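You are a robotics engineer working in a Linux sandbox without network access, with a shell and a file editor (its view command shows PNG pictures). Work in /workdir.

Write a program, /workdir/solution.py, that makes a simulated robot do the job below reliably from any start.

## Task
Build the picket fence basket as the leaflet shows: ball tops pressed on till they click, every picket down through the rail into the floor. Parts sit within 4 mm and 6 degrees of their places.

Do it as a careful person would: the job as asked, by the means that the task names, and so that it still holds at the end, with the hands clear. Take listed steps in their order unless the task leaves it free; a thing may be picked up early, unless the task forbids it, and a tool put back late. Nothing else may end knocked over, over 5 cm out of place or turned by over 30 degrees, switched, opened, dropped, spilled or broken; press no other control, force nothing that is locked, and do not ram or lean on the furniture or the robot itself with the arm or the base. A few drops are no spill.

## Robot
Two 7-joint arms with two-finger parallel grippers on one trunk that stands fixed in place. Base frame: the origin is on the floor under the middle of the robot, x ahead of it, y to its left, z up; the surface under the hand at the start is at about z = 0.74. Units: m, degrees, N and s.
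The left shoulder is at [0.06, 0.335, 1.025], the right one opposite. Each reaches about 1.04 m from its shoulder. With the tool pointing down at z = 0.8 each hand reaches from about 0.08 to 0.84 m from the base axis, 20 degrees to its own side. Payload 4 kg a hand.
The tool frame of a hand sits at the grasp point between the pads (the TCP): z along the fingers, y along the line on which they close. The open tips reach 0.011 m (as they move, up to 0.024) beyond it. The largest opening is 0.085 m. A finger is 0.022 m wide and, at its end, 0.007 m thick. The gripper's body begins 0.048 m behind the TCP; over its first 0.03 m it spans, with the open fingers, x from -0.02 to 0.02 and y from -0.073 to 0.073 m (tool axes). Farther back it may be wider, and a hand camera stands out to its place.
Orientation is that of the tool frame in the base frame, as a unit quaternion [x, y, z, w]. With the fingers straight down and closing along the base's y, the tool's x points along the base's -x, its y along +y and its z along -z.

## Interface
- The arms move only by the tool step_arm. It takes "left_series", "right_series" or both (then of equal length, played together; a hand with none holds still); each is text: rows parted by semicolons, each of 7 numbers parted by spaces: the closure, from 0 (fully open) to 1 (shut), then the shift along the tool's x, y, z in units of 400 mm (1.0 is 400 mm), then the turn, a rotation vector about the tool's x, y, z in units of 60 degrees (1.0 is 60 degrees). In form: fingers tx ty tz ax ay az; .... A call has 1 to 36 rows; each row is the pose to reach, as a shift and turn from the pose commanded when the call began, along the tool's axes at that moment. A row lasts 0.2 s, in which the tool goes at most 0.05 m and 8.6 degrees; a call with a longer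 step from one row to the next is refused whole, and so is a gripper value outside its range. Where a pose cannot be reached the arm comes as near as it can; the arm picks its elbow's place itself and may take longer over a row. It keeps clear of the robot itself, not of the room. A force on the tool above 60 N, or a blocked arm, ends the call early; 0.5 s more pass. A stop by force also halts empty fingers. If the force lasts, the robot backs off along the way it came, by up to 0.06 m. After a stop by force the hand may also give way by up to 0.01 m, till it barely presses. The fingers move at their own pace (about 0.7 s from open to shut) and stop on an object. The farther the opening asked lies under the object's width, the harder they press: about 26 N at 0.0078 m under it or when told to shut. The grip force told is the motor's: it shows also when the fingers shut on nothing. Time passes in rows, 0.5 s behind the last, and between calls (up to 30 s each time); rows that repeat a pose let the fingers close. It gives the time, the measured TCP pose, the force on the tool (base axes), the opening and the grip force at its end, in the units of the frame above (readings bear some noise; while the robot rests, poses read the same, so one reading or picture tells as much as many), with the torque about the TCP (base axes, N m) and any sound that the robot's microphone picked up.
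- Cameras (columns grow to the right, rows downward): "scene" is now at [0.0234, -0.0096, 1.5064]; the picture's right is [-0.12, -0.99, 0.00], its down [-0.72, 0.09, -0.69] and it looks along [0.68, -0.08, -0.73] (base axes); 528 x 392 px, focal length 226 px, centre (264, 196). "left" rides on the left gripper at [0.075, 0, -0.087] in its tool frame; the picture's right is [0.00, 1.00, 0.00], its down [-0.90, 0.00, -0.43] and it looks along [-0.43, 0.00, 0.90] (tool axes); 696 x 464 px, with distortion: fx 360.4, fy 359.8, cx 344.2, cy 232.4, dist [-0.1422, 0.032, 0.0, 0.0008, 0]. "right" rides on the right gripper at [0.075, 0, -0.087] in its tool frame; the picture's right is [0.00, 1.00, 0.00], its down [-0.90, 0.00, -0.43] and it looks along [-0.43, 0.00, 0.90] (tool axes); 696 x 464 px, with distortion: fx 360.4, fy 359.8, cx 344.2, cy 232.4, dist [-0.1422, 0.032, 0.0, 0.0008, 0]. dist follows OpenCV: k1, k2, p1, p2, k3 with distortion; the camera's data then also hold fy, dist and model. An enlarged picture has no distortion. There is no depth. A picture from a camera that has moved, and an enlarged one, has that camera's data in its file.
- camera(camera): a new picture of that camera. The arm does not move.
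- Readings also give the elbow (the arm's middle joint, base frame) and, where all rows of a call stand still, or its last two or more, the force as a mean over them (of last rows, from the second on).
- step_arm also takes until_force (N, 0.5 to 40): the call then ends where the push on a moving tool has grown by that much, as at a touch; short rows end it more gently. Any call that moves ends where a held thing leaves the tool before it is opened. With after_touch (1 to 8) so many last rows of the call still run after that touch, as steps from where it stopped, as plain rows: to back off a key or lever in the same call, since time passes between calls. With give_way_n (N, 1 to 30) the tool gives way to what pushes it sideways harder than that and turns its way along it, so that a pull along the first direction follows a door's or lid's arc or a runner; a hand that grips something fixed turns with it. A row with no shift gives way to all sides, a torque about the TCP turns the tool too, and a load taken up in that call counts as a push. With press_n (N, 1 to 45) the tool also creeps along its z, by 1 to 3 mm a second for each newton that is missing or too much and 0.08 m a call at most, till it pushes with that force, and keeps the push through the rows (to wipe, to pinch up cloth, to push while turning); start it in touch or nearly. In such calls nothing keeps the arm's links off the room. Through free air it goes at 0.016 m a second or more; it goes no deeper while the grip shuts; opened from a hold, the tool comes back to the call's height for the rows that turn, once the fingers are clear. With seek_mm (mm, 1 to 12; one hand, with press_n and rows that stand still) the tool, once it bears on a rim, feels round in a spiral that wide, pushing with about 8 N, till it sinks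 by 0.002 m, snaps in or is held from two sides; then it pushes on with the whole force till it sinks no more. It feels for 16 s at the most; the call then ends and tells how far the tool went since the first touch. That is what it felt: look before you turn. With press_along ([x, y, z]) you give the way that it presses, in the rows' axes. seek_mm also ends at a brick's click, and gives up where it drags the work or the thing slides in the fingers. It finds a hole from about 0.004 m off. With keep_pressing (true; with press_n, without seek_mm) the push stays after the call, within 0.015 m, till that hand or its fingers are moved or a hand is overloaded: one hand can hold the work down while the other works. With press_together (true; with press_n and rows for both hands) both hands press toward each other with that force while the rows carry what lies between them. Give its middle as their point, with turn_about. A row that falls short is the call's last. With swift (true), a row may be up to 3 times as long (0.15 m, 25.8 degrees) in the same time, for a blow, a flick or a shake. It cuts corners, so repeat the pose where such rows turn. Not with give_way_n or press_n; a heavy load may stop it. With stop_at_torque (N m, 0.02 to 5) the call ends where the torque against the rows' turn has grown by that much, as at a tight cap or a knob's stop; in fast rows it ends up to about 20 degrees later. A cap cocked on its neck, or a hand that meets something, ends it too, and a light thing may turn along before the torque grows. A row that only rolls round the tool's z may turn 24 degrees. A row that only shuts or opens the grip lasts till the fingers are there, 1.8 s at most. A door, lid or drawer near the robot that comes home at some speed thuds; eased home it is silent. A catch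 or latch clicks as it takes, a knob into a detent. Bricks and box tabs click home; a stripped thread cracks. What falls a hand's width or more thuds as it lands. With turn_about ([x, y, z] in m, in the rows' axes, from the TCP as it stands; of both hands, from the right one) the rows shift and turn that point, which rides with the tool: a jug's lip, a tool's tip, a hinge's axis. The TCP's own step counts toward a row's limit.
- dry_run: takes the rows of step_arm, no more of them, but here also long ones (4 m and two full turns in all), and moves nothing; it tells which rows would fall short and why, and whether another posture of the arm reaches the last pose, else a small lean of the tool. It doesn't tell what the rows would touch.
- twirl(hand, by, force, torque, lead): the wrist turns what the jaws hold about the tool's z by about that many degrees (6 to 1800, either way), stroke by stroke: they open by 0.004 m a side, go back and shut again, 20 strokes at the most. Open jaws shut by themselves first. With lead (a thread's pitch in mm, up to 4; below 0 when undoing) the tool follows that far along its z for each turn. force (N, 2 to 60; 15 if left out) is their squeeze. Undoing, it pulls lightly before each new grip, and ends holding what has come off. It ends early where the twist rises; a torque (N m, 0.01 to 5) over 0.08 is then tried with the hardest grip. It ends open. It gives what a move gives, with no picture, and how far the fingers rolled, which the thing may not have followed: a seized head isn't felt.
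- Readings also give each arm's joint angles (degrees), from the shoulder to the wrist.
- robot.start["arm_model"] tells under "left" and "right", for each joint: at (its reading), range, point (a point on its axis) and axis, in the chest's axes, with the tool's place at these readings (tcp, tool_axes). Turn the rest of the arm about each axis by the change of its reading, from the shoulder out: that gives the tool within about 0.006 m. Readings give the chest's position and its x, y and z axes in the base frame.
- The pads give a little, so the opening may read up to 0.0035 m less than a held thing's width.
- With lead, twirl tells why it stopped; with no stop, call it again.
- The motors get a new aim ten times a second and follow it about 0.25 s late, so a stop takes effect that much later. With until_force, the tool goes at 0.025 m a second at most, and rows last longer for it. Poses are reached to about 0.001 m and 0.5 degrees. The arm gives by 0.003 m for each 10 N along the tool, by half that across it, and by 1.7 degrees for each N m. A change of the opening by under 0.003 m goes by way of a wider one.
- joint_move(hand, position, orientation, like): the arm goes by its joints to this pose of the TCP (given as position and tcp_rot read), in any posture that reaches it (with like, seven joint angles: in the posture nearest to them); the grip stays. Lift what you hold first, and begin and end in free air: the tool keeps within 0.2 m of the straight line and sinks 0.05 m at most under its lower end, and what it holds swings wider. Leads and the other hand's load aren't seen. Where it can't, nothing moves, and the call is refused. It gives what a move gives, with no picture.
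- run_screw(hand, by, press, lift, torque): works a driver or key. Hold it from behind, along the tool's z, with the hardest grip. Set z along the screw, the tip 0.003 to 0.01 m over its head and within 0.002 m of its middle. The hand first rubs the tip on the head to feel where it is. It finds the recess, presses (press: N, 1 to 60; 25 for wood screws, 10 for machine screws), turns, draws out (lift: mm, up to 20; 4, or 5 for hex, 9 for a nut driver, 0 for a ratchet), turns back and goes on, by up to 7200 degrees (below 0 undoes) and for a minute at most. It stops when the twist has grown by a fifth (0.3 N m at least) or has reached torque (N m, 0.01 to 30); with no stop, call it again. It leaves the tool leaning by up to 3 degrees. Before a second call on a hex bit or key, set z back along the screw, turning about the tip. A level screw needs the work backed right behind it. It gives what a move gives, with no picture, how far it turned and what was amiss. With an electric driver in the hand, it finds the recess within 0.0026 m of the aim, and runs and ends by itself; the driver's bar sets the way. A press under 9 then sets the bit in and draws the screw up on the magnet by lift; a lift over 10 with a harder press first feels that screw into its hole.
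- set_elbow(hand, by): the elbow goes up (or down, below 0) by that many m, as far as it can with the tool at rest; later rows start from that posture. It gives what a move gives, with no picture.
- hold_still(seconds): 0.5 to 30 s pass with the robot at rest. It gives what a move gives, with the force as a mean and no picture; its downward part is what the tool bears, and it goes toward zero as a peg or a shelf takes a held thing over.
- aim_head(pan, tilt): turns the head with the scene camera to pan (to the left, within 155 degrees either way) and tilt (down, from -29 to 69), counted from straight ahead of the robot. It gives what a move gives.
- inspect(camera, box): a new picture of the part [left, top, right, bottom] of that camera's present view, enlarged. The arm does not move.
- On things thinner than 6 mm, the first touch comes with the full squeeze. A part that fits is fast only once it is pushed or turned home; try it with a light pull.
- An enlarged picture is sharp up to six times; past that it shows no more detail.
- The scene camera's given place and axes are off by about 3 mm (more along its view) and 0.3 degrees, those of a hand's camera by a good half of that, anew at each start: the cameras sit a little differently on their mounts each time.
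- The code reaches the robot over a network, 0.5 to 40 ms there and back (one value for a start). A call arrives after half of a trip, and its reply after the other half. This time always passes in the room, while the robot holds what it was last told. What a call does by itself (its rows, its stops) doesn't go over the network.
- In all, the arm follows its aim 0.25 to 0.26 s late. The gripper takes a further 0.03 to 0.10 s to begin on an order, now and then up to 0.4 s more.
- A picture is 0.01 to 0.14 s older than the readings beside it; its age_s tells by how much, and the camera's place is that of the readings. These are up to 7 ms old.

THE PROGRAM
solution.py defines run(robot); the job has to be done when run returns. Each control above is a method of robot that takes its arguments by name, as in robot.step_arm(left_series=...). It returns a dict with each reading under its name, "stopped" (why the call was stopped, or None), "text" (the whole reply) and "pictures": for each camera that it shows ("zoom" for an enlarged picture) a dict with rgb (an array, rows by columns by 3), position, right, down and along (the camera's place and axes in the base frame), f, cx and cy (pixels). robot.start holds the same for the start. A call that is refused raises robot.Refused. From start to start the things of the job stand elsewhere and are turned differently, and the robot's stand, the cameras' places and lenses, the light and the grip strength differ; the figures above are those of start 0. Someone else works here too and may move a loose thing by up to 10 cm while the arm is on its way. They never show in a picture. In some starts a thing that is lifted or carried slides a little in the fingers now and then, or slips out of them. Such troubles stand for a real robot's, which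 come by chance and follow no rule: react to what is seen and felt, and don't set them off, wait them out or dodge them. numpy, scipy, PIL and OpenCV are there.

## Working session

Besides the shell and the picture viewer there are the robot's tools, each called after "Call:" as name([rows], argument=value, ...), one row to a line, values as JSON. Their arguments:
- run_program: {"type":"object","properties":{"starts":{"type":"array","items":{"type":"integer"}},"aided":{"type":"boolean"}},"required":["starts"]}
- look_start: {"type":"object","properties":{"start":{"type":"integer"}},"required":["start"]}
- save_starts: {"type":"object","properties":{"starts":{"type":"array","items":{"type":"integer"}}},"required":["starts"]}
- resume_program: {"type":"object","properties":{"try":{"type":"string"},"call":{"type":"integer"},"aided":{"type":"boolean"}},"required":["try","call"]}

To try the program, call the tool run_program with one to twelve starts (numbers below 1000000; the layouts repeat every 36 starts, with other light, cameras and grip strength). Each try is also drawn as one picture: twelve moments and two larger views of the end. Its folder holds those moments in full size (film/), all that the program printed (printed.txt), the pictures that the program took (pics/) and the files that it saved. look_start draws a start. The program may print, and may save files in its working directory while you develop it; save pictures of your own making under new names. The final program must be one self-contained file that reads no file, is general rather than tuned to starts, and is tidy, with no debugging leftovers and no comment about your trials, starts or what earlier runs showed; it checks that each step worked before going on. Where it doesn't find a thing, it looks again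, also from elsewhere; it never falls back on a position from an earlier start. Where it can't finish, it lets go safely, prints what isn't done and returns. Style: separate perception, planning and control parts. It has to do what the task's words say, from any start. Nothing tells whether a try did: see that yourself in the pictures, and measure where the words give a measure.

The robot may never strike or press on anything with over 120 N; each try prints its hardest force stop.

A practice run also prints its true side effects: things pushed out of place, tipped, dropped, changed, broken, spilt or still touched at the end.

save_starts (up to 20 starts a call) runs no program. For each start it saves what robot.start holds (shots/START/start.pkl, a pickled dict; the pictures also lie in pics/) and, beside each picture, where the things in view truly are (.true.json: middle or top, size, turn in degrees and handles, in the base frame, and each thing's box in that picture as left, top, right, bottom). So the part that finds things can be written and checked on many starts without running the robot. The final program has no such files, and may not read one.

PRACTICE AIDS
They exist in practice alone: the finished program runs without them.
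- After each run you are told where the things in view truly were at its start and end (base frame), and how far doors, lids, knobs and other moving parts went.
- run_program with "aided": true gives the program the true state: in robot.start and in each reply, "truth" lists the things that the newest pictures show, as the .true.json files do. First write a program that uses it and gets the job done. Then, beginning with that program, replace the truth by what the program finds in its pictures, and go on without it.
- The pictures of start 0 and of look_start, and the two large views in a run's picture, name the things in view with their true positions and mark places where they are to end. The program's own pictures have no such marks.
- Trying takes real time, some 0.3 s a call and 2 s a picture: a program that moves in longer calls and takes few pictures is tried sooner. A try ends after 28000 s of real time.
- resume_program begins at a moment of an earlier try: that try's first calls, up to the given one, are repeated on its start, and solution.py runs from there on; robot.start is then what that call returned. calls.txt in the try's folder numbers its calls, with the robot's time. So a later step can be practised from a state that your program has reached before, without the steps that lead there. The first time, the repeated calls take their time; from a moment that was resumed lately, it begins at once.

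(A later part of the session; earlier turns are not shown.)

```bash
cd /workdir && cat src/45_search.py
```

```text
# The ranges of log(red / green) and log(green / blue) that each paint shows, from full light to shade.
PAINTS = {"white": ((0.02, 0.07), (0.24, 0.33)), "pink": ((0.28, -0.10), (0.70, 0.23)),
          "red": ((0.43, -0.30), (2.00, 0.30)), "wood": ((0.17, 0.32), (0.42, 0.68))}


def has_paint(log_colours, colour):
    tint, (low, high) = -np.diff(log_colours), PAINTS[colour]
    return np.all((tint > low) & (tint < high), -1) & (log_colours[..., 0] > (4.1 if colour == "white" else 3.7))


def along_edges(edges, aside=0):
    """Ten pixels along each edge, this many pixels to its side."""
    ways = edges[:, 1] - edges[:, 0]
    return edges[:, 0] + np.linspace(0.05, 0.95, 10)[:, None, None] * ways + aside * unit(ways)[:, ::-1] * (1, -1)


def straight_edges(view):
    """The picture's straight edges, each as its two end pixels."""
    detector = cv2.createLineSegmentDetector(quant=1.2)
    layers = (90 * (view.log[..., 1] - 2.9), 128 + 130 * (warmth(view.log) - 0.4))
    found = [detector.detect(np.clip(layer, 0, 255).astype(np.uint8))[0] for layer in layers]
    return np.concatenate([np.zeros((0, 1, 4))] + [edges for edges in found if edges is not None]).reshape(-1, 2, 2)


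def known_outline(relief, eye):
    """The edges of the tray and of the parts whose poses are known."""
    outlines, parts = [carry_outline(relief.floor, openings_outline(0, FLOOR_HOLE_RADIUS))], list(relief.parts)
    for pose, (x0, x1, y0, y1, top) in [(relief.kit, (*MAT_X, *MAT_Y, TABLE_Z))] + relief.blocks:
        box = Shape("block", (((MAT_Z, (y1 - y0) / 2), (top, (y1 - y0) / 2)),), x1 - x0)
        parts.append((box, pose @ shift((x0 + x1) / 2, (y0 + y1) / 2, 0)))
    outlines += [carry_outline(pose, edge_rectangle(0, 0, z, RAIL_WINDOW, -1))
                 for shape, pose in parts if shape is RAIL for z in (0, RAIL_THICKNESS)]
    for shape, pose in parts:
        local, edges = carry(inverse(pose), eye), shape_edges(shape)
        facing = np.any(np.sum(edges[:, 2:] * (local - edges[:, :1]), -1) > 0, 1) & bool(shape.thickness)
        outlines += [carry_outline(pose, edges[facing, :3]), carry_outline(pose, silhouette(shape, local))]
    return np.concatenate(outlines)


@cache
def cutout(shape):
    """A part as a flat figure: its rim, points inside it, and the way from its middle plane to a face.

    A stick's rim also has samples beyond its ends, where no edge may run on.
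    """
    if shape is RAIL:
        rims = [edge_rectangle(0, 0, RAIL_THICKNESS / 2, half, outward, 0.025)
                for half, outward in ((RAIL_HALF, 1), (RAIL_WINDOW, -1))]
        return np.concatenate(rims), rims[0][:, 0] - 0.004 * rims[0][:, 2], RAIL_THICKNESS / 2 * EZ
    corners = [(0, width, z) for z, width in ((shape.foot, 0), *shape.profile, (shape.top, 0))]
    side = np.concatenate([edge_line(a, b, unit(np.cross(np.subtract(b, a), EX)), 0.009)
                           for a, b in itertools.pairwise(corners) if np.linalg.norm(np.subtract(b, a)) > 0.0045])
    beyond = [[(0, shape.half_width(0.05), z), EZ, EY]
              for past in (0.01, 0.02, 0.03) for z in (-past, shape.top + past)]
    side = np.concatenate([side, beyond])
    inside = np.linspace(shape.foot + 0.004, shape.top - 0.008, 14)[:, None] * EZ
    return np.concatenate([side, side * (1, -1, 1)]), inside, shape.thickness / 2 * EX


class Clues:
    """What a view tells of a missing part: its paint, and edges that no known thing accounts for."""

    BINS, GRAIN_CONTRAST = 16, 0.33

    def __init__(self, view, known, colour):
        self.view, edges, smooth = view, straight_edges(view), cv2.GaussianBlur(view.log, (0, 0), 0.8)
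        self.paint = has_paint(smooth, colour)
        dashes = view.project(known[:, :1] + np.array([[-0.002], [0.002]]) * known[:, 1:2])
        explained = self.look_up(self.distance_maps(dashes), along_edges(edges), edges[:, 1] - edges[:, 0]) < 2
        painted = np.any([self.paint[self.cells(along_edges(edges, aside))] for aside in (-3, 3)], 0)
        painted &= view.depth[self.cells(along_edges(edges))] > 0.15
        left, right = (view.log[self.cells(along_edges(edges, aside))].mean(0) for aside in (-2, 2))
        distinct = any_change(left - right) > self.GRAIN_CONTRAST * (colour == "wood")
        self.edges = edges[(explained.mean(0) < 0.7) & (painted.mean(0) > 0.5) & distinct]
        self.to_any, self.to_fresh = self.distance_maps(edges), self.distance_maps(self.edges)

    def bin_of(self, ways):
        return np.arctan2(ways[..., 1], ways[..., 0]) / np.pi * self.BINS

    def cells(self, pixels):
        index = np.clip(np.rint(pixels), 0, self.view.size - 1).astype(int)
        return index[..., 1], index[..., 0]

    def distance_maps(self, edges):
        """For each direction, how many pixels away the nearest edge of about that direction lies."""
        edges = edges[np.all(self.view.inside(edges, -50), 1)]
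        bins, maps = self.bin_of(edges[:, 1] - edges[:, 0]), []
        for number in range(self.BINS):
            alike = np.abs((bins - number + self.BINS / 2) % self.BINS - self.BINS / 2) < 1.1
            lines = list(np.rint(edges[alike]).astype(np.int32))
            drawn = cv2.polylines(np.ones(self.paint.shape, np.uint8), lines, False, 0)
            maps.append(np.minimum(cv2.distanceTransform(drawn, cv2.DIST_L2, 3), 99))
        return np.array(maps)

    def look_up(self, maps, pixels, ways):
        return maps[(np.rint(self.bin_of(ways)).astype(int) % self.BINS, *self.cells(pixels))]

    def edge_votes(self, points, tangents, slack):
        """1 on a fresh edge, 0 on a known one or out of sight, below 0 where no edge shows."""
        pixels = self.view.project(points)
        ways = self.view.project(points + 0.001 * tangents) - pixels
        reach = np.maximum(slack / self.view.pixel_size(points), 1.2)
        fresh, near = (np.exp(-(self.look_up(maps, pixels, ways) / reach) ** 2)
                       for maps in (self.to_fresh, self.to_any))
        return (fresh + 0.5 * (near - 1)) * self.view.shows(points, pixels)

    def votes(self, shape, poses, slack):
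        """How well the view bears out each of these poses of a part: at most 1, and 0 if it can't tell."""
        rim, inside, face = cutout(shape)
        axes, places = np.swapaxes(poses[:, :3, :3], 1, 2), origin(poses)[:, None]
        sight = unit(self.view.eye - places[:, 0] - shape.middle @ axes)
        if not shape.thickness:
            across = unit(np.cross(axes[:, 2], sight))
            axes = np.stack([np.cross(across, axes[:, 2]), across, axes[:, 2]], 1)
        local = np.sum(axes * sight[:, None], -1)
        side = -np.sign(local @ face)[:, None] * np.sign(local @ rim[:, 2].T)
        edges = self.edge_votes(places + (rim[:, 0] + side[..., None] * face) @ axes, rim[:, 1] @ axes, slack)
        beyond = np.abs(rim[:, 0, 2] - shape.middle[2]) > shape.middle[2] + 0.005
        edges[:, beyond] = -2 * np.maximum(edges[:, beyond], 0)
        inside = places + inside @ axes
        pixels = self.view.project(inside)
        paint = np.where(self.paint[self.cells(pixels)], 0.2, -1) * self.view.shows(inside, pixels)
        return 0.8 * np.mean(edges * np.sqrt(1.0001 - (local @ rim[:, 1].T) ** 2), 1) + paint.mean(1)


def lines_in_space(first, second, floor_z):
    """The stretches of line that fresh edges in two views could have in common, as pairs of ends."""
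    a, b = (clues.view.rays(clues.edges[np.linalg.norm(np.diff(clues.edges, axis=1)[:, 0], axis=1) > 10])
            for clues in (first, second))
    planes_a, planes_b = unit(np.cross(a[:, 0], a[:, 1]))[:, None], unit(np.cross(b[:, 0], b[:, 1]))[None]
    base, ways = second.view.eye - first.view.eye, np.cross(planes_a, planes_b)

    def hits(eye, rays, planes, base):
        return eye + rays * ((planes @ base)[..., None] / (np.sum(rays * planes[:, :, None], -1) + 1e-12))[..., None]

    ends = np.concatenate([hits(first.view.eye, a[:, None], planes_b, base),
                           hits(second.view.eye, b[None], planes_a, -base)], 2)
    order = np.argsort(np.sum(ends * ways[:, :, None], -1), -1)
    shared = np.take_along_axis(ends, order[..., 1:3, None], 2)
    lengths, heights = np.linalg.norm(shared[..., 1, :] - shared[..., 0, :], axis=-1), shared[..., 2] - floor_z
    return shared[(order[..., 0] // 2 != order[..., 1] // 2) & (np.linalg.norm(ways, axis=-1) > 0.1)
                  & (lengths > 0.012) & (lengths < 0.21) & np.all((heights > TABLE_Z - 0.005) & (heights < 0.19), -1)]


def best_lines(all_clues, floor_z, count=20):
    """Distinct lines in space, those first that have most fresh edges along them in all views."""
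    lines = np.concatenate([lines_in_space(a, b, floor_z) for a, b in itertools.combinations(all_clues, 2)])
    if not len(lines):
        return
    middles, ways = lines.mean(1), unit(lines[:, 1] - lines[:, 0])
    points = middles[:, None] + np.linspace(-0.06, 0.06, 25)[:, None] * ways[:, None]
    votes = sum(clues.edge_votes(points, ways[:, None], 0.0015) for clues in all_clues)
    support = np.maximum(votes - 1, 0).sum(1)
    while count and support.max() > 1:
        best, count = np.argmax(support), count - 1
        yield middles[best], ways[best]
        support[(np.abs(ways @ ways[best]) > 0.99)
                & (np.linalg.norm(np.cross(middles - middles[best], ways[best]), axis=1) < 0.005)] = 0


def poses_along(shape, point, way):
    """Poses of a part that have one of its long edges on a line."""
    if shape is RAIL:
        edges = [shift(0, 0, RAIL_THICKNESS / 2) @ turn(90 * i * EZ) @ shift(half[i], 0, 0) @ turn(90 * EX)
                 for half in (RAIL_HALF, RAIL_WINDOW) for i in (0, 1)]
    else:
        edges = [shift(shape.middle + shape.half_width(0.05) * EY) @ turn(flip * EY) for flip in (0, 180)]
    line = shift(point) @ turn(swing(EZ, way))
    rolls = np.array([turn(roll * EZ) for roll in range(0, 360, 15)])
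    slides = np.array([shift(slide * EZ) for slide in np.arange(-0.066, 0.067, 0.006)])
    return (line @ rolls[:, None, None] @ slides[:, None] @ inverse(np.array(edges))).reshape(-1, 4, 4)


def ends_of(shape, pose):
    return carry(pose, cutout(shape)[1][[0, -1]])


def search_part(all_clues, shape, relief, guesses):
    """Poses that a missing part may have, best first, each with its mean vote."""
    random = np.random.default_rng(0)

    def best_of(poses, slack):
        votes = np.mean([clues.votes(shape, poses, slack) for clues in all_clues], 0)
        votes -= np.maximum(relief.sunk_share(shape, poses) - 0.25, 0)
        return votes.max(), poses[np.argmax(votes)]

    def polished(pose):
        for size in (0.004, 0.003, 0.002, 0.002, 0.001, 0.001, 0.0005):
            steps = size * random.normal(size=(250, 6)) * (random.random((250, 6)) < 0.5)
            moves = np.tile(np.eye(4), (250, 1, 1))
            moves[1:, :3, :3] = Rotation.from_rotvec(steps[1:, 3:] * (12, 12, 10 if shape is RAIL else 50)).as_matrix()
            moves[1:, :3, 3] = steps[1:, :3]
            vote, pose = best_of(pose @ shift(shape.middle) @ moves @ shift(-shape.middle), max(size * 0.8, 0.0015))
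        return vote, pose

    rough = [best_of(poses_along(shape, *line), 0.003) for line in best_lines(all_clues, origin(relief.kit)[2])]
    rough = sorted(rough, key=lambda fit: -fit[0])[:6] + [best_of(np.array(guesses), 0.003)]
    return sorted((polished(pose) for _, pose in rough), key=lambda fit: -fit[0])


def measure_part(views, shape, pose):
    """Refines a part's pose on close views. Also gives the share of its outline that fits."""
    lit_face = shape in (PICKET, HEART) and abs(pose[2, 0]) > 0.6

    def outline(eye):
        samples = silhouette(shape, eye + shape.middle)
        if lit_face:
            samples[:, 0, 0] = np.sign(eye[0]) * shape.thickness / 2
        return carry_outline(shift(-shape.middle), samples)

    flips = (0, 180) if shape is POST else (180 * (shape is RAIL and tilt_of(pose) > 90),)
    freedom = [0.004, 0.004, 0.006, 3, 3, 10 if shape.thickness else 0]
    fits = [fit_outline(views, pose @ shift(shape.middle) @ turn(flip * EY), outline, freedom,
                        (0.004, 0.003, 0.002, 0.001), any_change) for flip in flips]
    centred, share = max(fits, key=lambda fit: fit[1])
    log("flips", [fit[1] for fit in fits])
    return centred @ shift(-shape.middle), share


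def slide_in_fingers(view, shape, pose):
    """How far a held picket has sunk under this pose. Its top shows as the end of the shade between the pads."""
    slides = np.arange(-0.004, 0.029, 0.0005)
    corners = carry(pose, [(0, sign * shape.half_width(shape.top), shape.top) for sign in (-1, 1)])
    top = min(corners, key=lambda corner: np.linalg.norm(corner - view.eye))
    light = ndimage.gaussian_filter1d(view.colours(top - slides[:, None] * EZ)[:, 0], 1)
    return slides[np.argmin(light + 3 * np.gradient(light))]


def measure_held(clues, shape, tool, hold):
    """The pose of a stick that may have slid and swung between the pads, and the share of its outline that fits."""
    pivot = shift(0, 0, FINGERTIP - 0.008)
    swings = np.array([tool @ pivot @ turn(angle * EY) @ shift(aside * EX) @ inverse(pivot) @ hold
                       for angle in range(-60, 61, 2) for aside in np.arange(-0.009, 0.01, 0.003)])
    poses = (swings[:, None] @ [shift(-slide * EZ) for slide in np.arange(-0.015, 0.04, 0.003)]).reshape(-1, 4, 4)
    return fit_outline([clues.view], poses[np.argmax(clues.votes(shape, poses, 0.003))], partial(silhouette, shape),
                       [0, 0.003, 0.006, 3, 0, 0], (0.004, 0.003, 0.002, 0.001), any_change)


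def painted_share(views, shape, pose, colour):
    """The share of a part's visible middle line that has its paint."""
    points = carry(pose, cutout(shape)[1])
    seen = np.concatenate([has_paint(view.colours(points), colour)[view.shows(points, view.project(points))]
                           for view in views])
    return seen.sum() / max(len(seen), 4)


def shows_part(view, shape, pose, colour):
    """Whether a view bears out that a part is at about this pose."""
    if shape is BALL:
        ring = edge_circle(origin(pose), 0.007, 1, axis(view.pose, 0), axis(view.pose, 1))[:, 0]
        return np.median(goldness(view.colours(ring))) > 0.5
    pose, share = fit_outline([view], pose, partial(silhouette, shape), [0.0005, 0.0005, 0.004, 0.5, 0.5, 0],
                              (0.004, 0.002, 0.0015), any_change)
    return share + painted_share([view], shape, pose, colour) > 0.75
```

```bash
cd /workdir && cat src/50_plan.py
```

```text
# ----------------------------------------------------------------------------------------------
# Planning
# ----------------------------------------------------------------------------------------------

SIDES = {"left": 1, "right": -1}
FINGERS_DOWN = np.diag([-1.0, 1, -1, 1])
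CAMERA_PLACE = np.array([0.075, 0, -0.087])
WRIST = Shape("wrist", (((-0.200, 0.046), (-0.160, 0.046)), ((-0.160, 0.038), (-0.100, 0.038))))
FULL_OPENING, FINGERTIP = 0.085, 0.024
ROW_SHIFT, ROW_TURN, CLIMB = 0.040, 7.2, 0.018


def tool_axes(yaw, pitch=0.0):
    """At yaw 0 the hand's camera is on the robot's side; a positive pitch lifts it."""
    return turn(yaw * EZ) @ FINGERS_DOWN @ turn(pitch * EY)


class Arm:
    """An arm's reach and postures. bench: the tray's pose when first seen, in the bench's middle."""

    SWIVEL = 12

    def __init__(self, side, model, chest):
        self.side, self.sign, self.bench = side, SIDES[side], np.eye(4)
        self.points, self.axes = carry(chest, model["point"]), np.array(model["axis"])
        self.readings, self.limits = np.array(model["at"]), np.array(model["range"])
        self.tool = chest @ shift(model["tcp"])
        self.tool[:3, :3] = np.transpose(model["tool_axes"])
        self.shoulder = self.points[1]
        chain = [*self.points[1::2], origin(self.tool)]
        self.upper, self.fore, self.hand = np.linalg.norm(np.diff(chain, axis=0), axis=1)
        self.straight_tool, _, straight_axes = self.links(np.zeros(7))
        self.senses = np.sign(straight_axes.sum(1))

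    @property
    def rest(self):
        y = np.clip(origin(self.bench)[1] + self.sign * (BENCH_HALF - 0.17), -0.46, 0.46)
        return shift(0.46, y, 1.08) @ tool_axes(140 * self.sign)

    def serves(self, point):
        """Whether the hand may work here while the other one rests."""
        return self.sign * carry(inverse(self.bench), point)[1] > -0.15

    def links(self, joints):
        """The tool's pose and each joint's place and axis."""
        pose, points, axes = np.eye(4), [], []
        for point, joint_axis, angle in zip(self.points, self.axes, joints - self.readings):
            points.append(carry(pose, point))
            axes.append(pose[:3, :3] @ joint_axis)
            pose = pose @ shift(point) @ turn(joint_axis * angle) @ shift(-point)
        return pose @ self.tool, np.array(points), np.array(axes)

    def is_clear(self, joints):
        """Whether a posture is off the joints' ends, the head and whatever stands beside the bench."""
        tool, points, _ = self.links(joints)
        across = carry(inverse(self.bench), [points[3], points[5], origin(tool)])[:, 1]
        return (np.all((joints > self.limits[:, 0] + 2) & (joints < self.limits[:, 1] - 2))
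                and np.all(np.abs(across) < BENCH_HALF - 0.105) and np.hypot(*points[3, :2]) > 0.2
                and abs(joints[0]) < 105)

    def tracked(self, joints, path):
        """The postures along a path when the joints move as little as they can."""
        for goal in path:
            for share in (1 / 3, 1 / 2, 1):
                tool, points, axes = self.links(joints)
                jacobian = np.vstack([np.cross(axes, origin(tool) - points).T, axes.T])
                miss = np.r_[origin(goal) - origin(tool), np.radians(turn_of(goal @ inverse(tool)))]
                step = jacobian.T @ np.linalg.solve(jacobian @ jacobian.T + 1e-6 * np.eye(6), miss)
                joints = joints + share * np.degrees(step)
            yield joints

    def can_follow(self, joints, path):
        return all(self.is_clear(after) and after[3] > 10 and np.abs(after - before).max() < 35
                   for before, after in itertools.pairwise(itertools.chain([joints], self.tracked(joints, path))))

    def postures_for(self, start, path):
        """Postures at start from which the path can be followed."""
        postures = (self.joints(start, swivel) for swivel in (12, 0, 25, -12, 40, -25, 55, -40))
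        return (posture for posture in postures if self.can_follow(posture, path))

    def joints(self, poses, swivel=SWIVEL):
        """Joint angles, within a few degrees, with the elbow swung outward from its highest place."""
        line = origin(poses) - self.hand * axis(poses, 2) - self.shoulder
        length, along = np.linalg.norm(line, axis=-1, keepdims=True), unit(line)
        left = unit(np.cross(EZ, along))
        aside = np.cos(np.radians(swivel)) * np.cross(along, left) + np.sin(np.radians(swivel)) * self.sign * left
        cosine = np.clip((self.upper ** 2 + length ** 2 - self.fore ** 2) / (2 * self.upper * length),
                         -0.99999, 0.99999)
        upper = cosine * along + np.sqrt(1 - cosine ** 2) * aside
        fore = unit(line - self.upper * upper)
        hinge = unit(np.cross(upper, fore))

        def link_frame(link):
            return np.stack([np.cross(hinge, link), hinge, link], -1)

        def ball_joint(m, way):
            return [np.arctan2(way * m[..., 1, 2], way * m[..., 0, 2]), way * np.arccos(np.clip(m[..., 2, 2], -1, 1)),
                    np.arctan2(way * m[..., 2, 1], -way * m[..., 2, 0])]

        shoulder = link_frame(upper)
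        wrist = np.swapaxes(link_frame(fore), -1, -2) @ poses[..., :3, :3] @ self.straight_tool[:3, :3].T
        angles = [*ball_joint(shoulder, np.where(shoulder[..., 2, 0] < 0, 1, -1)),
                  np.arccos(np.clip(np.sum(upper * fore, -1), -1, 1)), *ball_joint(wrist, 1)]
        return np.degrees(np.stack(angles, -1)) * self.senses

    def strain(self, poses):
        """0 for an easy pose, more near the joints' ends or a straight joint, infinite out of reach."""
        joints = self.joints(poses)
        outward = self.sign * carry(inverse(self.bench), origin(poses) - self.hand * axis(poses, 2))[..., 1]
        bend, wrist, roll = (np.abs(joints[..., i]) for i in (3, 5, 6))
        room = np.stack([bend, self.limits[3, 1] - bend, wrist, self.limits[5, 1] - wrist,
                         self.limits[6, 1] - roll, BENCH_HALF - outward, outward + BENCH_HALF], -1)
        least, easy = np.array([[16, 4, 12, 6, 25, 0.13, 0.38], [40, 14, 25, 20, 75, 0.2, 0.5]])
        strain = 3 * np.sum(np.maximum((easy - room) / (easy - least), 0) ** 2, -1)
        return np.where(np.all(room >= least, -1), strain, np.inf)


def spread(start, end, spacing):
    distance = np.linalg.norm(np.subtract(end, start))
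    return np.linspace(start, end, int(np.ceil(distance / spacing)) + 1)


def swept(points, way):
    return (spread(0 * EZ, way, 0.006)[:, None] + points).reshape(-1, 3)


def box_points(low, high, spacing):
    ticks, faces = [spread(a, b, spacing) for a, b in zip(low, high)], []
    for i in range(3):
        face = ticks[:i] + [ticks[i][[0, -1]]] + ticks[i + 1:]
        faces.append(np.stack(np.meshgrid(*face), -1).reshape(-1, 3))
    return np.concatenate(faces)


@cache
def shape_points(shape, spacing):
    """Points on a part's surface, in its frame."""
    if shape is RAIL:
        points = box_points((-RAIL_HALF[0], -RAIL_HALF[1], 0), (*RAIL_HALF, RAIL_THICKNESS), spacing)
        openings = [(0, 0, RAIL_WINDOW)] + [(x, y, np.roll(SLOT_HALF, angle // 90)) for _, x, y, angle in PICKET_PLACES]
        return points[np.all([np.any(np.abs(points[:, :2] - (x, y)) >= half, 1) for x, y, half in openings], 0)]
    corners = [(shape.foot, 0), *shape.profile, (shape.top, 0)]
    sections = np.concatenate([spread(a, b, spacing) for a, b in itertools.pairwise(corners)])
    half = shape.thickness / 2
    return np.concatenate([
        box_points((-half, -width, z), (half, width, z), spacing) if half
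        else edge_circle(z * EZ, width, 1, count=int(2 * np.pi * width / spacing) + 1)[:, 0]
        for z, width in sections])


def block_points(site, spacing):
    return np.concatenate([carry(pose, box_points((x0, y0, MAT_Z), (x1, y1, top), spacing))
                           for pose, (x0, x1, y0, y1, top) in site.blocks])


@cache
def leaflet_points(spacing):
    ridge = carry(turn(LEAFLET_LEAN * EY), LEAFLET_HEIGHT * EZ)
    slopes = np.concatenate([spread(0 * EX, ridge, 1.4 * spacing), spread(ridge, 1.7 * ridge[0] * EX, 1.4 * spacing)])
    return (slopes[:, None] + spread(-LEAFLET_HALF * EY, LEAFLET_HALF * EY, spacing)).reshape(-1, 3)


@cache
def hand_points(opening, spacing=0.0035):
    """Points on the hand's surface, in the tool frame."""
    inner = opening / 2
    finger = [(FINGERTIP, 0.011, inner + 0.007), (0.018, 0.011, inner + 0.013), (-0.012, 0.011, inner + 0.014),
              (-0.018, 0.015, inner + 0.031), (-0.030, 0.019, inner + 0.035), (-0.066, 0.019, 0.067)]
    sections = np.concatenate([spread(a, b, spacing) for a, b in itertools.pairwise(finger)])
    finger = np.concatenate([spread((*a, z), (*b, z), spacing) for z, x, y in sections
                             for a, b in itertools.pairwise([(x, inner), (x, y), (-x, y), (-x, inner), (x, inner)])])
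    lens = shift(CAMERA_PLACE) @ turn(-25.5 * EY)
    return np.concatenate([
        finger, finger * (1, -1, 1),
        box_points((-0.019, -0.040, -0.048), (0.019, 0.040, -0.048), spacing),
        box_points((-0.055, -0.020, -0.083), (-0.030, 0.020, -0.083), spacing),
        box_points((-0.055, -0.020, -0.125), (-0.055, 0.020, -0.083), spacing * 2),
        box_points((0.035, -0.046, -0.165), (0.080, 0.046, -0.138), spacing * 2),
        shape_points(WRIST, spacing * 2),
        edge_circle(-0.100 * EZ, 0.038, 1, count=72)[:, 0],
        carry(lens, box_points((-0.013, -0.013, -0.026), (0.013, 0.013, 0), spacing)),
        carry(lens, box_points((-0.050, -0.006, -0.008), (-0.013, 0.006, -0.008), spacing)),
    ])


class Relief(Site):
    """The heights of all that stands on the table, in the kit's frame. parts: each a shape and its pose."""

    CELL, CORNER, CELLS = 0.001, np.array([-0.45, -0.70]), np.array([1050, 1400])
    MARGINS = (0.001, 0.002, 0.004, 0.007, 0.011, 0.020)

    def __init__(self, site, parts=()):
        super().__init__(site.kit, site.floor, site.leaflet)
        self.parts, self.ground = parts, np.full(self.CELLS, TABLE_Z, np.float32)
        for pose, (x0, x1, y0, y1, top) in [(self.kit, (*MAT_X, *MAT_Y, MAT_Z))] + self.blocks:
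            corners = carry(inverse(self.kit) @ pose, [(x0, y0, 0), (x0, y1, 0), (x1, y1, 0), (x1, y0, 0)])
            cv2.fillConvexPoly(self.ground, np.column_stack(self.cells(corners)[::-1]).astype(np.int32), top)

    @cached_property
    def heights(self):
        heights = self.ground.copy()
        clouds = [carry(pose, shape_points(shape, 0.7 * self.CELL)) for shape, pose in self.parts]
        if self.leaflet is not None:
            clouds.append(carry(self.leaflet, leaflet_points(0.7 * self.CELL)))
        for cloud in clouds:
            local = carry(inverse(self.kit), cloud)
            np.maximum.at(heights, self.cells(local), local[:, 2].astype(np.float32))
        return heights

    @cached_property
    def grown(self):
        """The heights with all things grown by each of the margins."""
        layers, grown, flat = [], self.heights, np.maximum(self.ground, MAT_Z) + 0.001
        for before, margin in itertools.pairwise((0,) + self.MARGINS):
            size = 2 * round((margin - before) / self.CELL) + 1
            grown = cv2.dilate(grown, cv2.getStructuringElement(cv2.MORPH_ELLIPSE, (size, size)))
            layers.append(np.where(grown > flat, grown + margin / 2, grown))
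        return layers

    @cached_property
    def bare(self):
        return Relief(self)

    @cached_property
    def tree(self):
        return KDTree(np.concatenate([carry(pose, shape_points(shape, 0.002)) for shape, pose in self.parts]))

    def cells(self, local):
        index = np.clip(np.rint((local[..., :2] - self.CORNER) / self.CELL), 0, self.CELLS - 1).astype(int)
        return index[..., 0], index[..., 1]

    def height_at(self, points):
        return origin(self.kit)[2] + self.heights[self.cells(carry(inverse(self.kit), points))]

    def ground_at(self, points):
        return origin(self.kit)[2] + self.ground[self.cells(carry(inverse(self.kit), points))]

    def sunk_share(self, shape, poses):
        """The share of a part that would stick in the tray or the table at each of these poses."""
        core = origin(poses)[..., None, :] + cutout(shape)[1] @ np.swapaxes(poses[..., :3, :3], -1, -2)
        return np.mean(core[..., 2] < self.ground_at(core) + (-0.002 if shape.thickness else 0.005), -1)

    def hidden_share(self, points, eye):
        """The share of these points that other things hide from an eye."""
        rays = points[:, None] + unit(eye - points)[:, None] * np.arange(0.006, 0.2, 0.003)[:, None]
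        in_parts = np.isfinite(self.tree.query(rays, distance_upper_bound=0.002)[0])
        return np.any(in_parts | (rays[..., 2] < self.bare.height_at(rays)), 1).mean()

    def clearance(self, pose, points):
        """The widest margin with which a body can come straight down to this pose; 0 if it can't."""
        local = carry(inverse(self.kit) @ pose, points)
        for margin, grown in zip(self.MARGINS[::-1], self.grown[::-1]):
            local = local[local[:, 2] < grown[self.cells(local)]]
            if not len(local):
                return margin
        return 0.0

    def room(self, pose, points):
        """The widest margin round a body at this pose, where it may reach under other things."""
        margin = self.bare.clearance(pose, points)
        if margin:
            margin = min(margin, self.tree.query(carry(pose, points), distance_upper_bound=0.012)[0].min() - 0.0005)
        return max((less for less in self.MARGINS if less <= margin), default=0.0)

    def lift(self, pose, points):
        """How far over this pose a body is free to move sideways."""
        local = carry(inverse(self.kit) @ pose, points)
        return np.max(np.maximum(self.grown[-1][self.cells(local)], 0) - local[:, 2]) + 0.010

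    def hover(self, pose, points):
        return raised(pose, max(self.lift(pose, points), 0))


def straight_path(start, end, step=ROW_SHIFT, twist_like=0.0):
    """Poses a row apart, from after start to end. The lean and the twist change evenly."""
    leans = [swing(-EZ, axis(pose, 2)) for pose in (start, end)]
    yaws = [yaw_of(turn(-lean) @ pose @ FINGERS_DOWN) for lean, pose in zip(leans, (start, end))]
    twist = wrap(yaws[1] - yaws[0] - twist_like) + twist_like
    way, lean = origin(end) - origin(start), leans[1] - leans[0]
    count = max(1, int(np.ceil(max(np.linalg.norm(way) / step, np.hypot(np.linalg.norm(lean), twist) / ROW_TURN))))
    while True:
        path = [shift(origin(start) + way * a) @ turn(leans[0] + lean * a) @ tool_axes(yaws[0] + twist * a)
                for a in np.linspace(0, 1, count + 1)]
        if all(gap(a, b)[1] <= ROW_TURN + 0.5 for a, b in itertools.pairwise(path)):
            return path[1:]
        count += 1


def crossing_path(arm, relief, start, end, points):
    """A path up from start and low over all obstacles to a pose at or above end."""
    rolls = arm.joints(np.array([start, end]))[:, 6]
    line = [start] + straight_path(start, end, 0.012, twist_like=arm.sign * (rolls[0] - rolls[1]))
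    needs = np.array([origin(pose)[2] + relief.lift(pose, points) for pose in line])
    needs[[0, -1]] = np.maximum(needs[[0, -1]], (origin(start)[2], origin(end)[2]))
    numbers = np.arange(len(line))
    heights = np.max(needs - CLIMB * np.abs(numbers - numbers[:, None]), 1)
    arch = [raised(pose, height - origin(pose)[2]) for pose, height in zip(line, heights)]
    path = straight_path(start, arch[0], 0.03) + arch[:1] if heights[0] > origin(start)[2] else [start]
    for pose, following in itertools.pairwise(arch[1:]):
        distance, angle = gap(path[-1], following)
        if distance > ROW_SHIFT or angle > ROW_TURN:
            path += straight_path(path[-1], pose)
    return path + straight_path(path[-1], arch[-1])


def routes(arm, relief, start, end, points):
    """Paths from start to over end: the direct one, then ones by way of easy poses."""
    yield crossing_path(arm, relief, start, end, points)
    for like in (end, start):
        easy = shift(origin(arm.rest) * (1, 0.5, 0.95) - origin(like)) @ like
        first = crossing_path(arm, relief, start, easy, points)
        yield first + crossing_path(arm, relief, first[-1], end, points)


def viewing_pose(target, yaw, pitch, distance, off_axis=12):
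    """A tool pose whose camera sees the target clear of the fingers, this far off the tool's z."""
    return (shift(target) @ tool_axes(yaw, pitch)
            @ shift(-CAMERA_PLACE - distance * axis(turn(-off_axis * EY), 2)))
```

```bash
cd /workdir && cat src/55_grasp.py
```

```text
NARROWNESS = dict(zip(Relief.MARGINS, (24, 12, 4, 1.2, 0.3, 0)))
SLIDE_ALLOWANCE = 0.010

# A rough grasp lets the part turn as the fingers shut; only a fitting one leaves room to put it in its place.
ROUGH, FIRM, FITTING = range(3)


@dataclass(frozen=True, eq=False)
class Grasp:
    """A tool pose in a part's frame, with the part's width there and the opening in which to come."""
    tool: np.ndarray
    width: float
    opening: float
    cost: float = 0.0
    grade: int = FITTING

    def has_caught(self, width):
        return abs(width - self.width) < (0.008 if self.grade == ROUGH else 0.003)


def pinch(point, yaw, pitch, depth):
    """A tool pose that has this point between the pads, this deep behind the fingertips."""
    return shift(point) @ tool_axes(yaw, pitch) @ shift(0, 0, depth - FINGERTIP)


def pinch_reaching(point, yaw, pitch, depth, way):
    """A pinch on the line through a point along a way, whose fingertips reach just as far as that point."""
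    tool = pinch(point, yaw, pitch, depth)
    corners = carry(tool, [(x, 0, FINGERTIP) for x in (-0.011, 0.011)])
    return shift(-way * np.max((corners - point) @ way)) @ tool


def ball_grasps():
    for pitch in (*np.arange(-60, 61, 7.5), -112, -97, -82, 82, 97, 112):
        for depth, aside, cost in ((0.012, 0, 0), (0.009, 0, 0.5), (0.005, 0, 2.5), (0.005, 0.006, 4)):
            yield Grasp(pinch(0 * EZ, 0, pitch, depth) @ shift(aside * np.sign(pitch), 0, 0), 0.024, 0.036, cost,
                        FITTING if abs(pitch) <= 45 and not aside else FIRM)
    lying = turn(BALL_LYING_TILT * EY)
    open_pinches = itertools.product((*range(30, 180, 30), *range(210, 360, 30)), ((-20, 0), (0, 0), (20, 0)))
    beside_a_wall = itertools.product(range(0, 360, 15), ((-25, 0.0065), (25, -0.0065)))
    for yaw, (pitch, aside) in (*open_pinches, *beside_a_wall):
        tool = pinch_reaching(carry(lying, BALL.middle) - 0.009 * EZ, yaw, pitch, 0.009, -EZ)
        tool = shift(aside * axis(tool_axes(yaw), 0)) @ tool
        yield Grasp(inverse(lying) @ tool, 0.028, 0.042, 5 + 3 * bool(aside), ROUGH)


def rail_grasps():
    for (x, y, yaw, cost), flip, pitch in itertools.product(((-0.064, 0, 90, 0), (0, 0.088, 0, 6)), (0, 180),
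                                                            (-30, -15, 0, 15, 30)):
        for z, extra in ((-0.007, 0), (0.001, 4)):
            yield Grasp(pinch_reaching((x, y, z), yaw + flip, pitch, 0.011, -EZ), 0.024, 0.040,
                        cost + extra + abs(pitch) / 15)


def stick_grasps(shape):
    """Pinches from the top end, and crosswise ones for a stick that has fallen."""
    width = shape.thickness or 0.018
    heights = {POST: (0.060, 0.080), PICKET: (0.1105, 0.118, 0.124), HEART: (0.130, 0.142)}[shape]
    for (rank, height), pitch in itertools.product(enumerate(heights), np.arange(-45, 46, 7.5)):
        yield Grasp(pinch_reaching(height * EZ, 90, pitch, 0.012, -EZ), width, width + 0.017, 4 * rank)
    if shape is POST:
        places, bites = (0.027, 0.042, 0.058, 0.084), [(90, width, 0.0075, 0.016, 1), (90, width, 0.003, 0.006, 4)]
    else:
        places, bites = (0.014, 0.035, 0.058, 0.082, 0.112), [
            (90, width, 0.0075, 0.016, 2), (0, 0.024, 0.007, 0.014, 1),
            (0, 0.024, 0.0021, 0.014, 2), (0, 0.024, 0.0021, 0.005, 4)]
    for bite, z, angle, sign in itertools.product(bites, places, range(45, 136, 15), (-1, 1)):
        yaw, across, past, slack, cost = bite
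        way = axis(tool_axes(yaw, 90 * sign), 2)
        tool = pinch_reaching(z * EZ + past * way, yaw, angle * sign, 0, way)
        yield Grasp(raised(tool, -0.009 * np.cos(np.radians(angle))), across, across + slack, cost,
                    FITTING if shape is POST and angle <= 60 and z > 0.05 else FIRM)


@cache
def grasps_for(shape):
    return list(ball_grasps() if shape is BALL else rail_grasps() if shape is RAIL else stick_grasps(shape))


def like_poses(shape, pose):
    """The poses in which a part looks as in this one."""
    return np.array([pose @ turn(angle * EZ) for angle in range(0, 360, 180 if shape.thickness else 15)])


def loaded_hand(opening, shape, hold):
    """Points on the hand and on the part that it holds at this pose in the tool frame."""
    part = shape_points(shape, 0.005)
    return np.concatenate([hand_points(opening), carry(hold, part), carry(hold, part - SLIDE_ALLOWANCE * EZ)])


@dataclass
class Stance:
    """A way for one hand to hold a part at a pose.

    The shifts way_in and way_out lead from there to under the open sky, for the hand alone and with the part.
    """
    side: str
    pose: np.ndarray
    grasp: Grasp
    way_in: np.ndarray
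    way_out: np.ndarray
    cost: float
    roll: float

    @property
    def tool(self):
        return self.pose @ self.grasp.tool


def ways_out(relief, shape, pose):
    """Shifts that bring a part out from under other things, shortest first."""
    slimming = (0, 0.8, 0.88) if shape.thickness else (0.55, 0.55, 0.8)
    core = shape.middle + (shape_points(shape, 0.002) - shape.middle) * slimming
    start, ways = raised(pose, 0.003), []
    if shape is RAIL or (shape is not BALL and tilt_of(pose) < 12) or relief.clearance(start, core):
        ways.append(0 * EZ)
    for way in [axis(turn(heading * EZ), 0) for heading in range(0, 360, 45)] + [axis(pose, 2), -axis(pose, 2)]:
        for step in range(1, 25):
            moved = shift(0.005 * step * way) @ start
            if not relief.room(raised(moved, 0.002), core):
                break
            if step in (3, 6, 12, 24) and relief.clearance(moved, core) >= 0.007:
                ways.append(origin(moved) - origin(pose))
    return sorted(ways, key=np.linalg.norm) or [0 * EZ]


def ways_for_hand(relief, tool, points, ways):
    """How a hand can come, the first of these ways by which it can go, and their cost; None if it can't."""
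    from_above = relief.clearance(tool, points)
    if any(way.any() for way in ways) and max(from_above, relief.room(tool, points)) < 0.002:
        ways = [way for way in ways if not way.any()]
    for way in ways:
        if from_above >= 0.002 or abs(way @ axis(tool, 1)) < 0.002:
            margin = relief.clearance(shift(way) @ tool, points) if way.any() else from_above
            for step in spread(0 * EZ, way, 0.01)[:-1]:
                margin = margin and min(margin, relief.room(shift(step) @ tool, points))
            if margin >= (0.002 if way.any() else 0.001):
                return way * (from_above < 0.002), way, NARROWNESS[margin] + 3 * way.any() + np.linalg.norm(way) / 0.05
    return None


def stances(arms, relief, shape, pose, ways=(0 * EZ,), grasps=None):
    """The stances that are clear and in reach, by hand and grasp."""
    found, poses = defaultdict(list), like_poses(shape, pose)
    arms = [arm for arm in arms if arm.serves(carry(pose, shape.middle))]
    for grasp in grasps_for(shape) if grasps is None else grasps:
        tools = poses @ grasp.tool
        leans, slants = np.degrees(np.arccos(np.clip(-tools[:, 2, 2], -1, 1))), np.abs(tools[:, 2, 1])
        body, clear = loaded_hand(grasp.opening, shape, inverse(grasp.tool))[::3], []
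        steepest = 0.8 if shape.thickness else 0.3 if grasp.grade > ROUGH else 0.1
        for i in np.flatnonzero((leans < 63) & (slants < steepest)):
            access = ways_for_hand(relief, tools[i], hand_points(grasp.opening), ways)
            if access:
                way_in, way_out, cost = access
                door = shift(way_out) @ tools[i]
                clear.append((i, (way_in, way_out), raised(door, max(relief.lift(door, body), 0.06)),
                              grasp.cost + cost + (leans[i] / 25) ** 2 + 6 * slants[i] ** 2))
        for arm in arms if clear else ():
            numbers, pairs, hovers, costs = map(np.array, zip(*clear))
            costs = costs + np.maximum(arm.strain(tools[numbers]), arm.strain(hovers))
            for like, pair, cost, roll in zip(poses[numbers], pairs, costs, arm.joints(tools[numbers])[:, 6]):
                if np.isfinite(cost):
                    found[arm.side, grasp].append(Stance(arm.side, like, grasp, *pair, cost, roll))
    return found


@dataclass
class Transfer:
    """A pick and a put. With an offer, the part changes hands at that pose of the first hand.

    spin then turns the part's frame of the pick into that of the put.
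    """
    cost: float = np.inf
    pick: Stance = None
    put: Stance = None
    offer: np.ndarray = None
    spin: np.ndarray = None


def cheapest(options):
    return min(options, key=lambda option: option.cost, default=Transfer())


def best_transfer(picks, puts, side_costs):
    return cheapest(Transfer(pick.cost + put.cost + abs(pick.roll - put.roll) / 120 + side_costs[pick.side], pick, put)
                    for key in picks if key in puts for pick in picks[key] for put in puts[key])


def handovers(arms, shape, pick, puts):
    """Transfers in which the other hand takes the part over, in the air above the bench's middle."""
    def effort(arm, tools, roll):
        from_its_side = (arm.sign * tools[:, 1, 2] < -0.35) & (tools[:, 2, 2] < -0.25)
        return np.where(from_its_side, arm.strain(tools) + np.abs(arm.joints(tools)[:, 6] - roll) / 120
                        + 2 * tools[:, 0, 2] ** 2 + 6 * (1 + tools[:, 2, 2]) ** 2, np.inf)

    giver, taker = sorted(arms, key=lambda arm: arm.side != pick.side)
    offers = np.array([shift(0.47, 0.03 * giver.sign, TABLE_HEIGHT + 0.32) @ tool_axes(yaw, pitch)
                       for yaw in range(0, 360, 15) for pitch in range(-70, 71, 10)])
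    giving = effort(giver, offers, pick.roll)
    offers, giving = offers[np.isfinite(giving)], giving[np.isfinite(giving)]
    first_hand = KDTree(carry(pick.grasp.tool, hand_points(pick.grasp.opening)))
    for put in [cheapest(options) for (side, _), options in puts.items() if side == taker.side and len(offers)]:
        for spin in like_poses(shape, np.eye(4))[::1 if shape.thickness else 3]:
            second_hand = carry(spin @ put.grasp.tool, hand_points(put.grasp.opening)[::3])
            if np.isinf(first_hand.query(second_hand, distance_upper_bound=0.012)[0]).all():
                costs = giving + effort(taker, offers @ inverse(pick.grasp.tool) @ spin @ put.grasp.tool, put.roll)
                if np.isfinite(costs.min()):
                    yield Transfer(pick.cost + put.cost + costs.min() + 2, pick, put, offers[np.argmin(costs)], spin)


def best_handover(arms, shape, picks, puts):
    best = Transfer()
    for pick in sorted(map(cheapest, picks.values()), key=lambda pick: pick.cost)[:40]:
        if pick.cost + 6 < best.cost:
            best = cheapest([best, *handovers(arms, shape, pick, puts)])
    return best


def easiest(arm, start, options):
    """Of pairs of a pose and its cost, the pose that suits the arm best; None if none is in reach."""
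    if not options:
        return None
    poses, costs = map(np.array, zip(*options))
    costs = costs + arm.strain(poses) + np.abs(arm.joints(poses)[:, 6] - arm.joints(start)[6]) / 120
    return poses[np.argmin(costs)] if np.isfinite(costs.min()) else None


def hiding_cost(relief, part, tool):
    """What it costs that other things hide a part from a hand's camera."""
    return 12 * relief.hidden_share(part.some_points, carry(tool, CAMERA_PLACE)) if part else 0


def viewpoints(relief, target, distance, yaws, sight, slant_cost):
    """Free poses from which a hand sees the target about along this sight, with their costs.

    yaws: each with its cost.
    """
    for (yaw, cost), pitch, off_axis in itertools.product(yaws, range(-36, 49, 12), (12, 18)):
        pose = relief.hover(viewing_pose(target, yaw, pitch, distance, off_axis), hand_points(FULL_OPENING)[::3])
        yield pose, cost + slant_cost * np.linalg.norm(swing(target - carry(pose, CAMERA_PLACE), sight))


def pressing_pose(arm, relief, start, top):
    """A pose in which the shut fingertips lie on a part's top."""
    tools = [(pinch(top, yaw, pitch, 0), pitch) for yaw in range(0, 360, 30) for pitch in range(-20, 21, 10)]
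    margins = [relief.clearance(tool, hand_points(0)) for tool, _ in tools]
    return easiest(arm, start, [(tool, NARROWNESS[margin] + (pitch / 8) ** 2)
                                for (tool, pitch), margin in zip(tools, margins) if margin])


PUSHING_GRASPS = [grasp for grasp in grasps_for(PICKET) if not grasp.cost and round(tilt_of(grasp.tool)) in (165, 180)]
PUSHING_HEIGHT = 0.002


def pushers(height, tips_easily):
    """Ways to push a thing along x, with the shut fingertips or with a held picket, from the origin on.

    Each is a grasp or None, the tool's pose, the points of the hand and its picket, and a cost.
    A thing that tips easily is best pushed at its foot, by a picket that leans back.
    """
    bare = [(None, tool_axes(yaw, pitch), abs(pitch) / 15 + 9 * tips_easily)
            for yaw in range(0, 360, 90) for pitch in (-30, -15, 0, 15, 30)]
    armed = [(grasp, turn(lean * EY) @ turn(flip * EZ) @ grasp.tool,
              4 + abs(lean + 16) / 10 + 6 * tips_easily * (lean >= 0))
             for lean in (-32, -16, 0, 14) for flip in (0, 180) for grasp in PUSHING_GRASPS]
    for grasp, tool, cost in bare + armed:
        points = hand_points(0)[::2]
        if grasp:
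            points = np.concatenate([points, carry(inverse(grasp.tool), shape_points(PICKET, 0.003))])
        x, y, z = carry(tool, points).T
        low = z < z.min() + height - PUSHING_HEIGHT
        for aside in (0, -0.006, 0.006):
            start = shift(-x[low].max(), aside - y[low].mean(), PUSHING_HEIGHT - z.min()) @ tool
            yield grasp, start, points, cost + 3 * bool(aside)


def free_pushes(relief, shape, pose):
    """For each way along which a part can slide on its level: the frame at its rear, and how far it may go."""
    body, middle = carry(pose, shape_points(shape, 0.003)), carry(pose, shape.middle)
    level = body[:, 2].min()
    core = middle + 0.94 * (body - middle)
    if shape is BALL:
        headings = yaw_of(relief.kit) + np.arange(0, 360, 7.5)
    else:
        headings = yaw_of(pose @ turn(-90 * EY)) + np.array([0, -8, 8, 180, 172, 188, 90, 270])
    for heading in headings:
        way, lengths = axis(turn(heading * EZ), 0), []
        for length in np.arange(0.01, 0.2, 0.01):
            end, moved = middle + length * way, core + length * way
            heights = relief.height_at(moved)
            if (np.max(heights - moved[:, 2], initial=0, where=heights < level + 0.05) > 0.002
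                    or relief.tree.query(moved, distance_upper_bound=0.002)[0].min() < 0.0012
                    or np.abs(relief.ground_at(end + edge_circle(0 * EZ, 0.0085, 1)[:, 0]) - level).max() > 0.003
                    or np.max(relief.ground_at(moved)) > level + 0.003
                    or carry(inverse(relief.kit), end)[0] < MAT_X[0] - 0.022):
                break
            lengths.append(length)
        if lengths:
            rear = middle + (np.min((body - middle) @ way) - 0.003) * way
            yield shift(*rear[:2], level) @ turn(heading * EZ), np.array(lengths)


def plain_pinches(shape, pose):
    """A sample of the pinches that take a part from about above, each as a tool pose and an opening."""
    pinches = [(tool, grasp.opening) for grasp in grasps_for(shape) for tool in like_poses(shape, pose) @ grasp.tool
               if tilt_of(tool) > 148 and abs(tool[2, 1]) < 0.1]
    return [pinches[i] for i in np.random.default_rng(0).permutation(len(pinches))[:90]]


def pinching_cost(arms, relief, pinches, push):
    tools = shift(push) @ np.array([tool for tool, _ in pinches])
    in_reach = np.any([(arm.strain(tools) < 4) & arm.serves(origin(tools).mean(0)) for arm in arms], 0)
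    costs = sorted(NARROWNESS.get(relief.clearance(tool, hand_points(opening)[::2]), 60) if reached else 60
                   for tool, (_, opening), reached in zip(tools, pinches, in_reach))
    return 0.8 * costs[0] + 0.2 * np.mean(costs[:20]) if costs[0] < 10 else np.inf


@dataclass
class Stroke:
    """A push from the tool pose start, with the fingertips or with a picket held in this grasp."""
    cost: float
    side: str
    grasp: Grasp
    start: np.ndarray
    push: np.ndarray


def strokes(arms, relief, shape, pose):
    """Strokes that push a part to where a hand can take it, best first."""
    found, pinches = [], plain_pinches(shape, pose)
    tools = list(pushers(np.ptp(carry(pose, shape_points(shape, 0.003))[:, 2]), tilt_of(pose) < 20))
    for rear, lengths in free_pushes(relief, shape, pose) if pinches else ():
        pushes = lengths[:, None] * axis(rear, 0)
        ends = lengths / 0.04 + [pinching_cost(arms, relief, pinches, push) for push in pushes]
        for grasp, tool, points, cost in tools if np.isfinite(ends.min()) else ():
            track = np.array([shift(push) @ rear @ tool for push in (0 * EX, *pushes)])
            margins = list(itertools.takewhile(bool, (relief.clearance(step, points) for step in track)))
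            narrow = np.array([NARROWNESS[margin] / 2 for margin in margins] + [np.inf] * (len(track) - len(margins)))
            for arm in arms if len(margins) > 1 else ():
                strain = np.maximum(arm.strain(track), arm.strain(raised(track, 0.18 if grasp else 0.1)))
                effort = np.maximum.accumulate(np.where(list(map(arm.serves, origin(track))), narrow + strain, np.inf))
                costs = cost + ends + effort[1:]
                found.append(Stroke(costs.min(), arm.side, grasp, track[0], pushes[np.argmin(costs)]))
    return sorted((stroke for stroke in found if np.isfinite(stroke.cost)), key=lambda stroke: stroke.cost)
```

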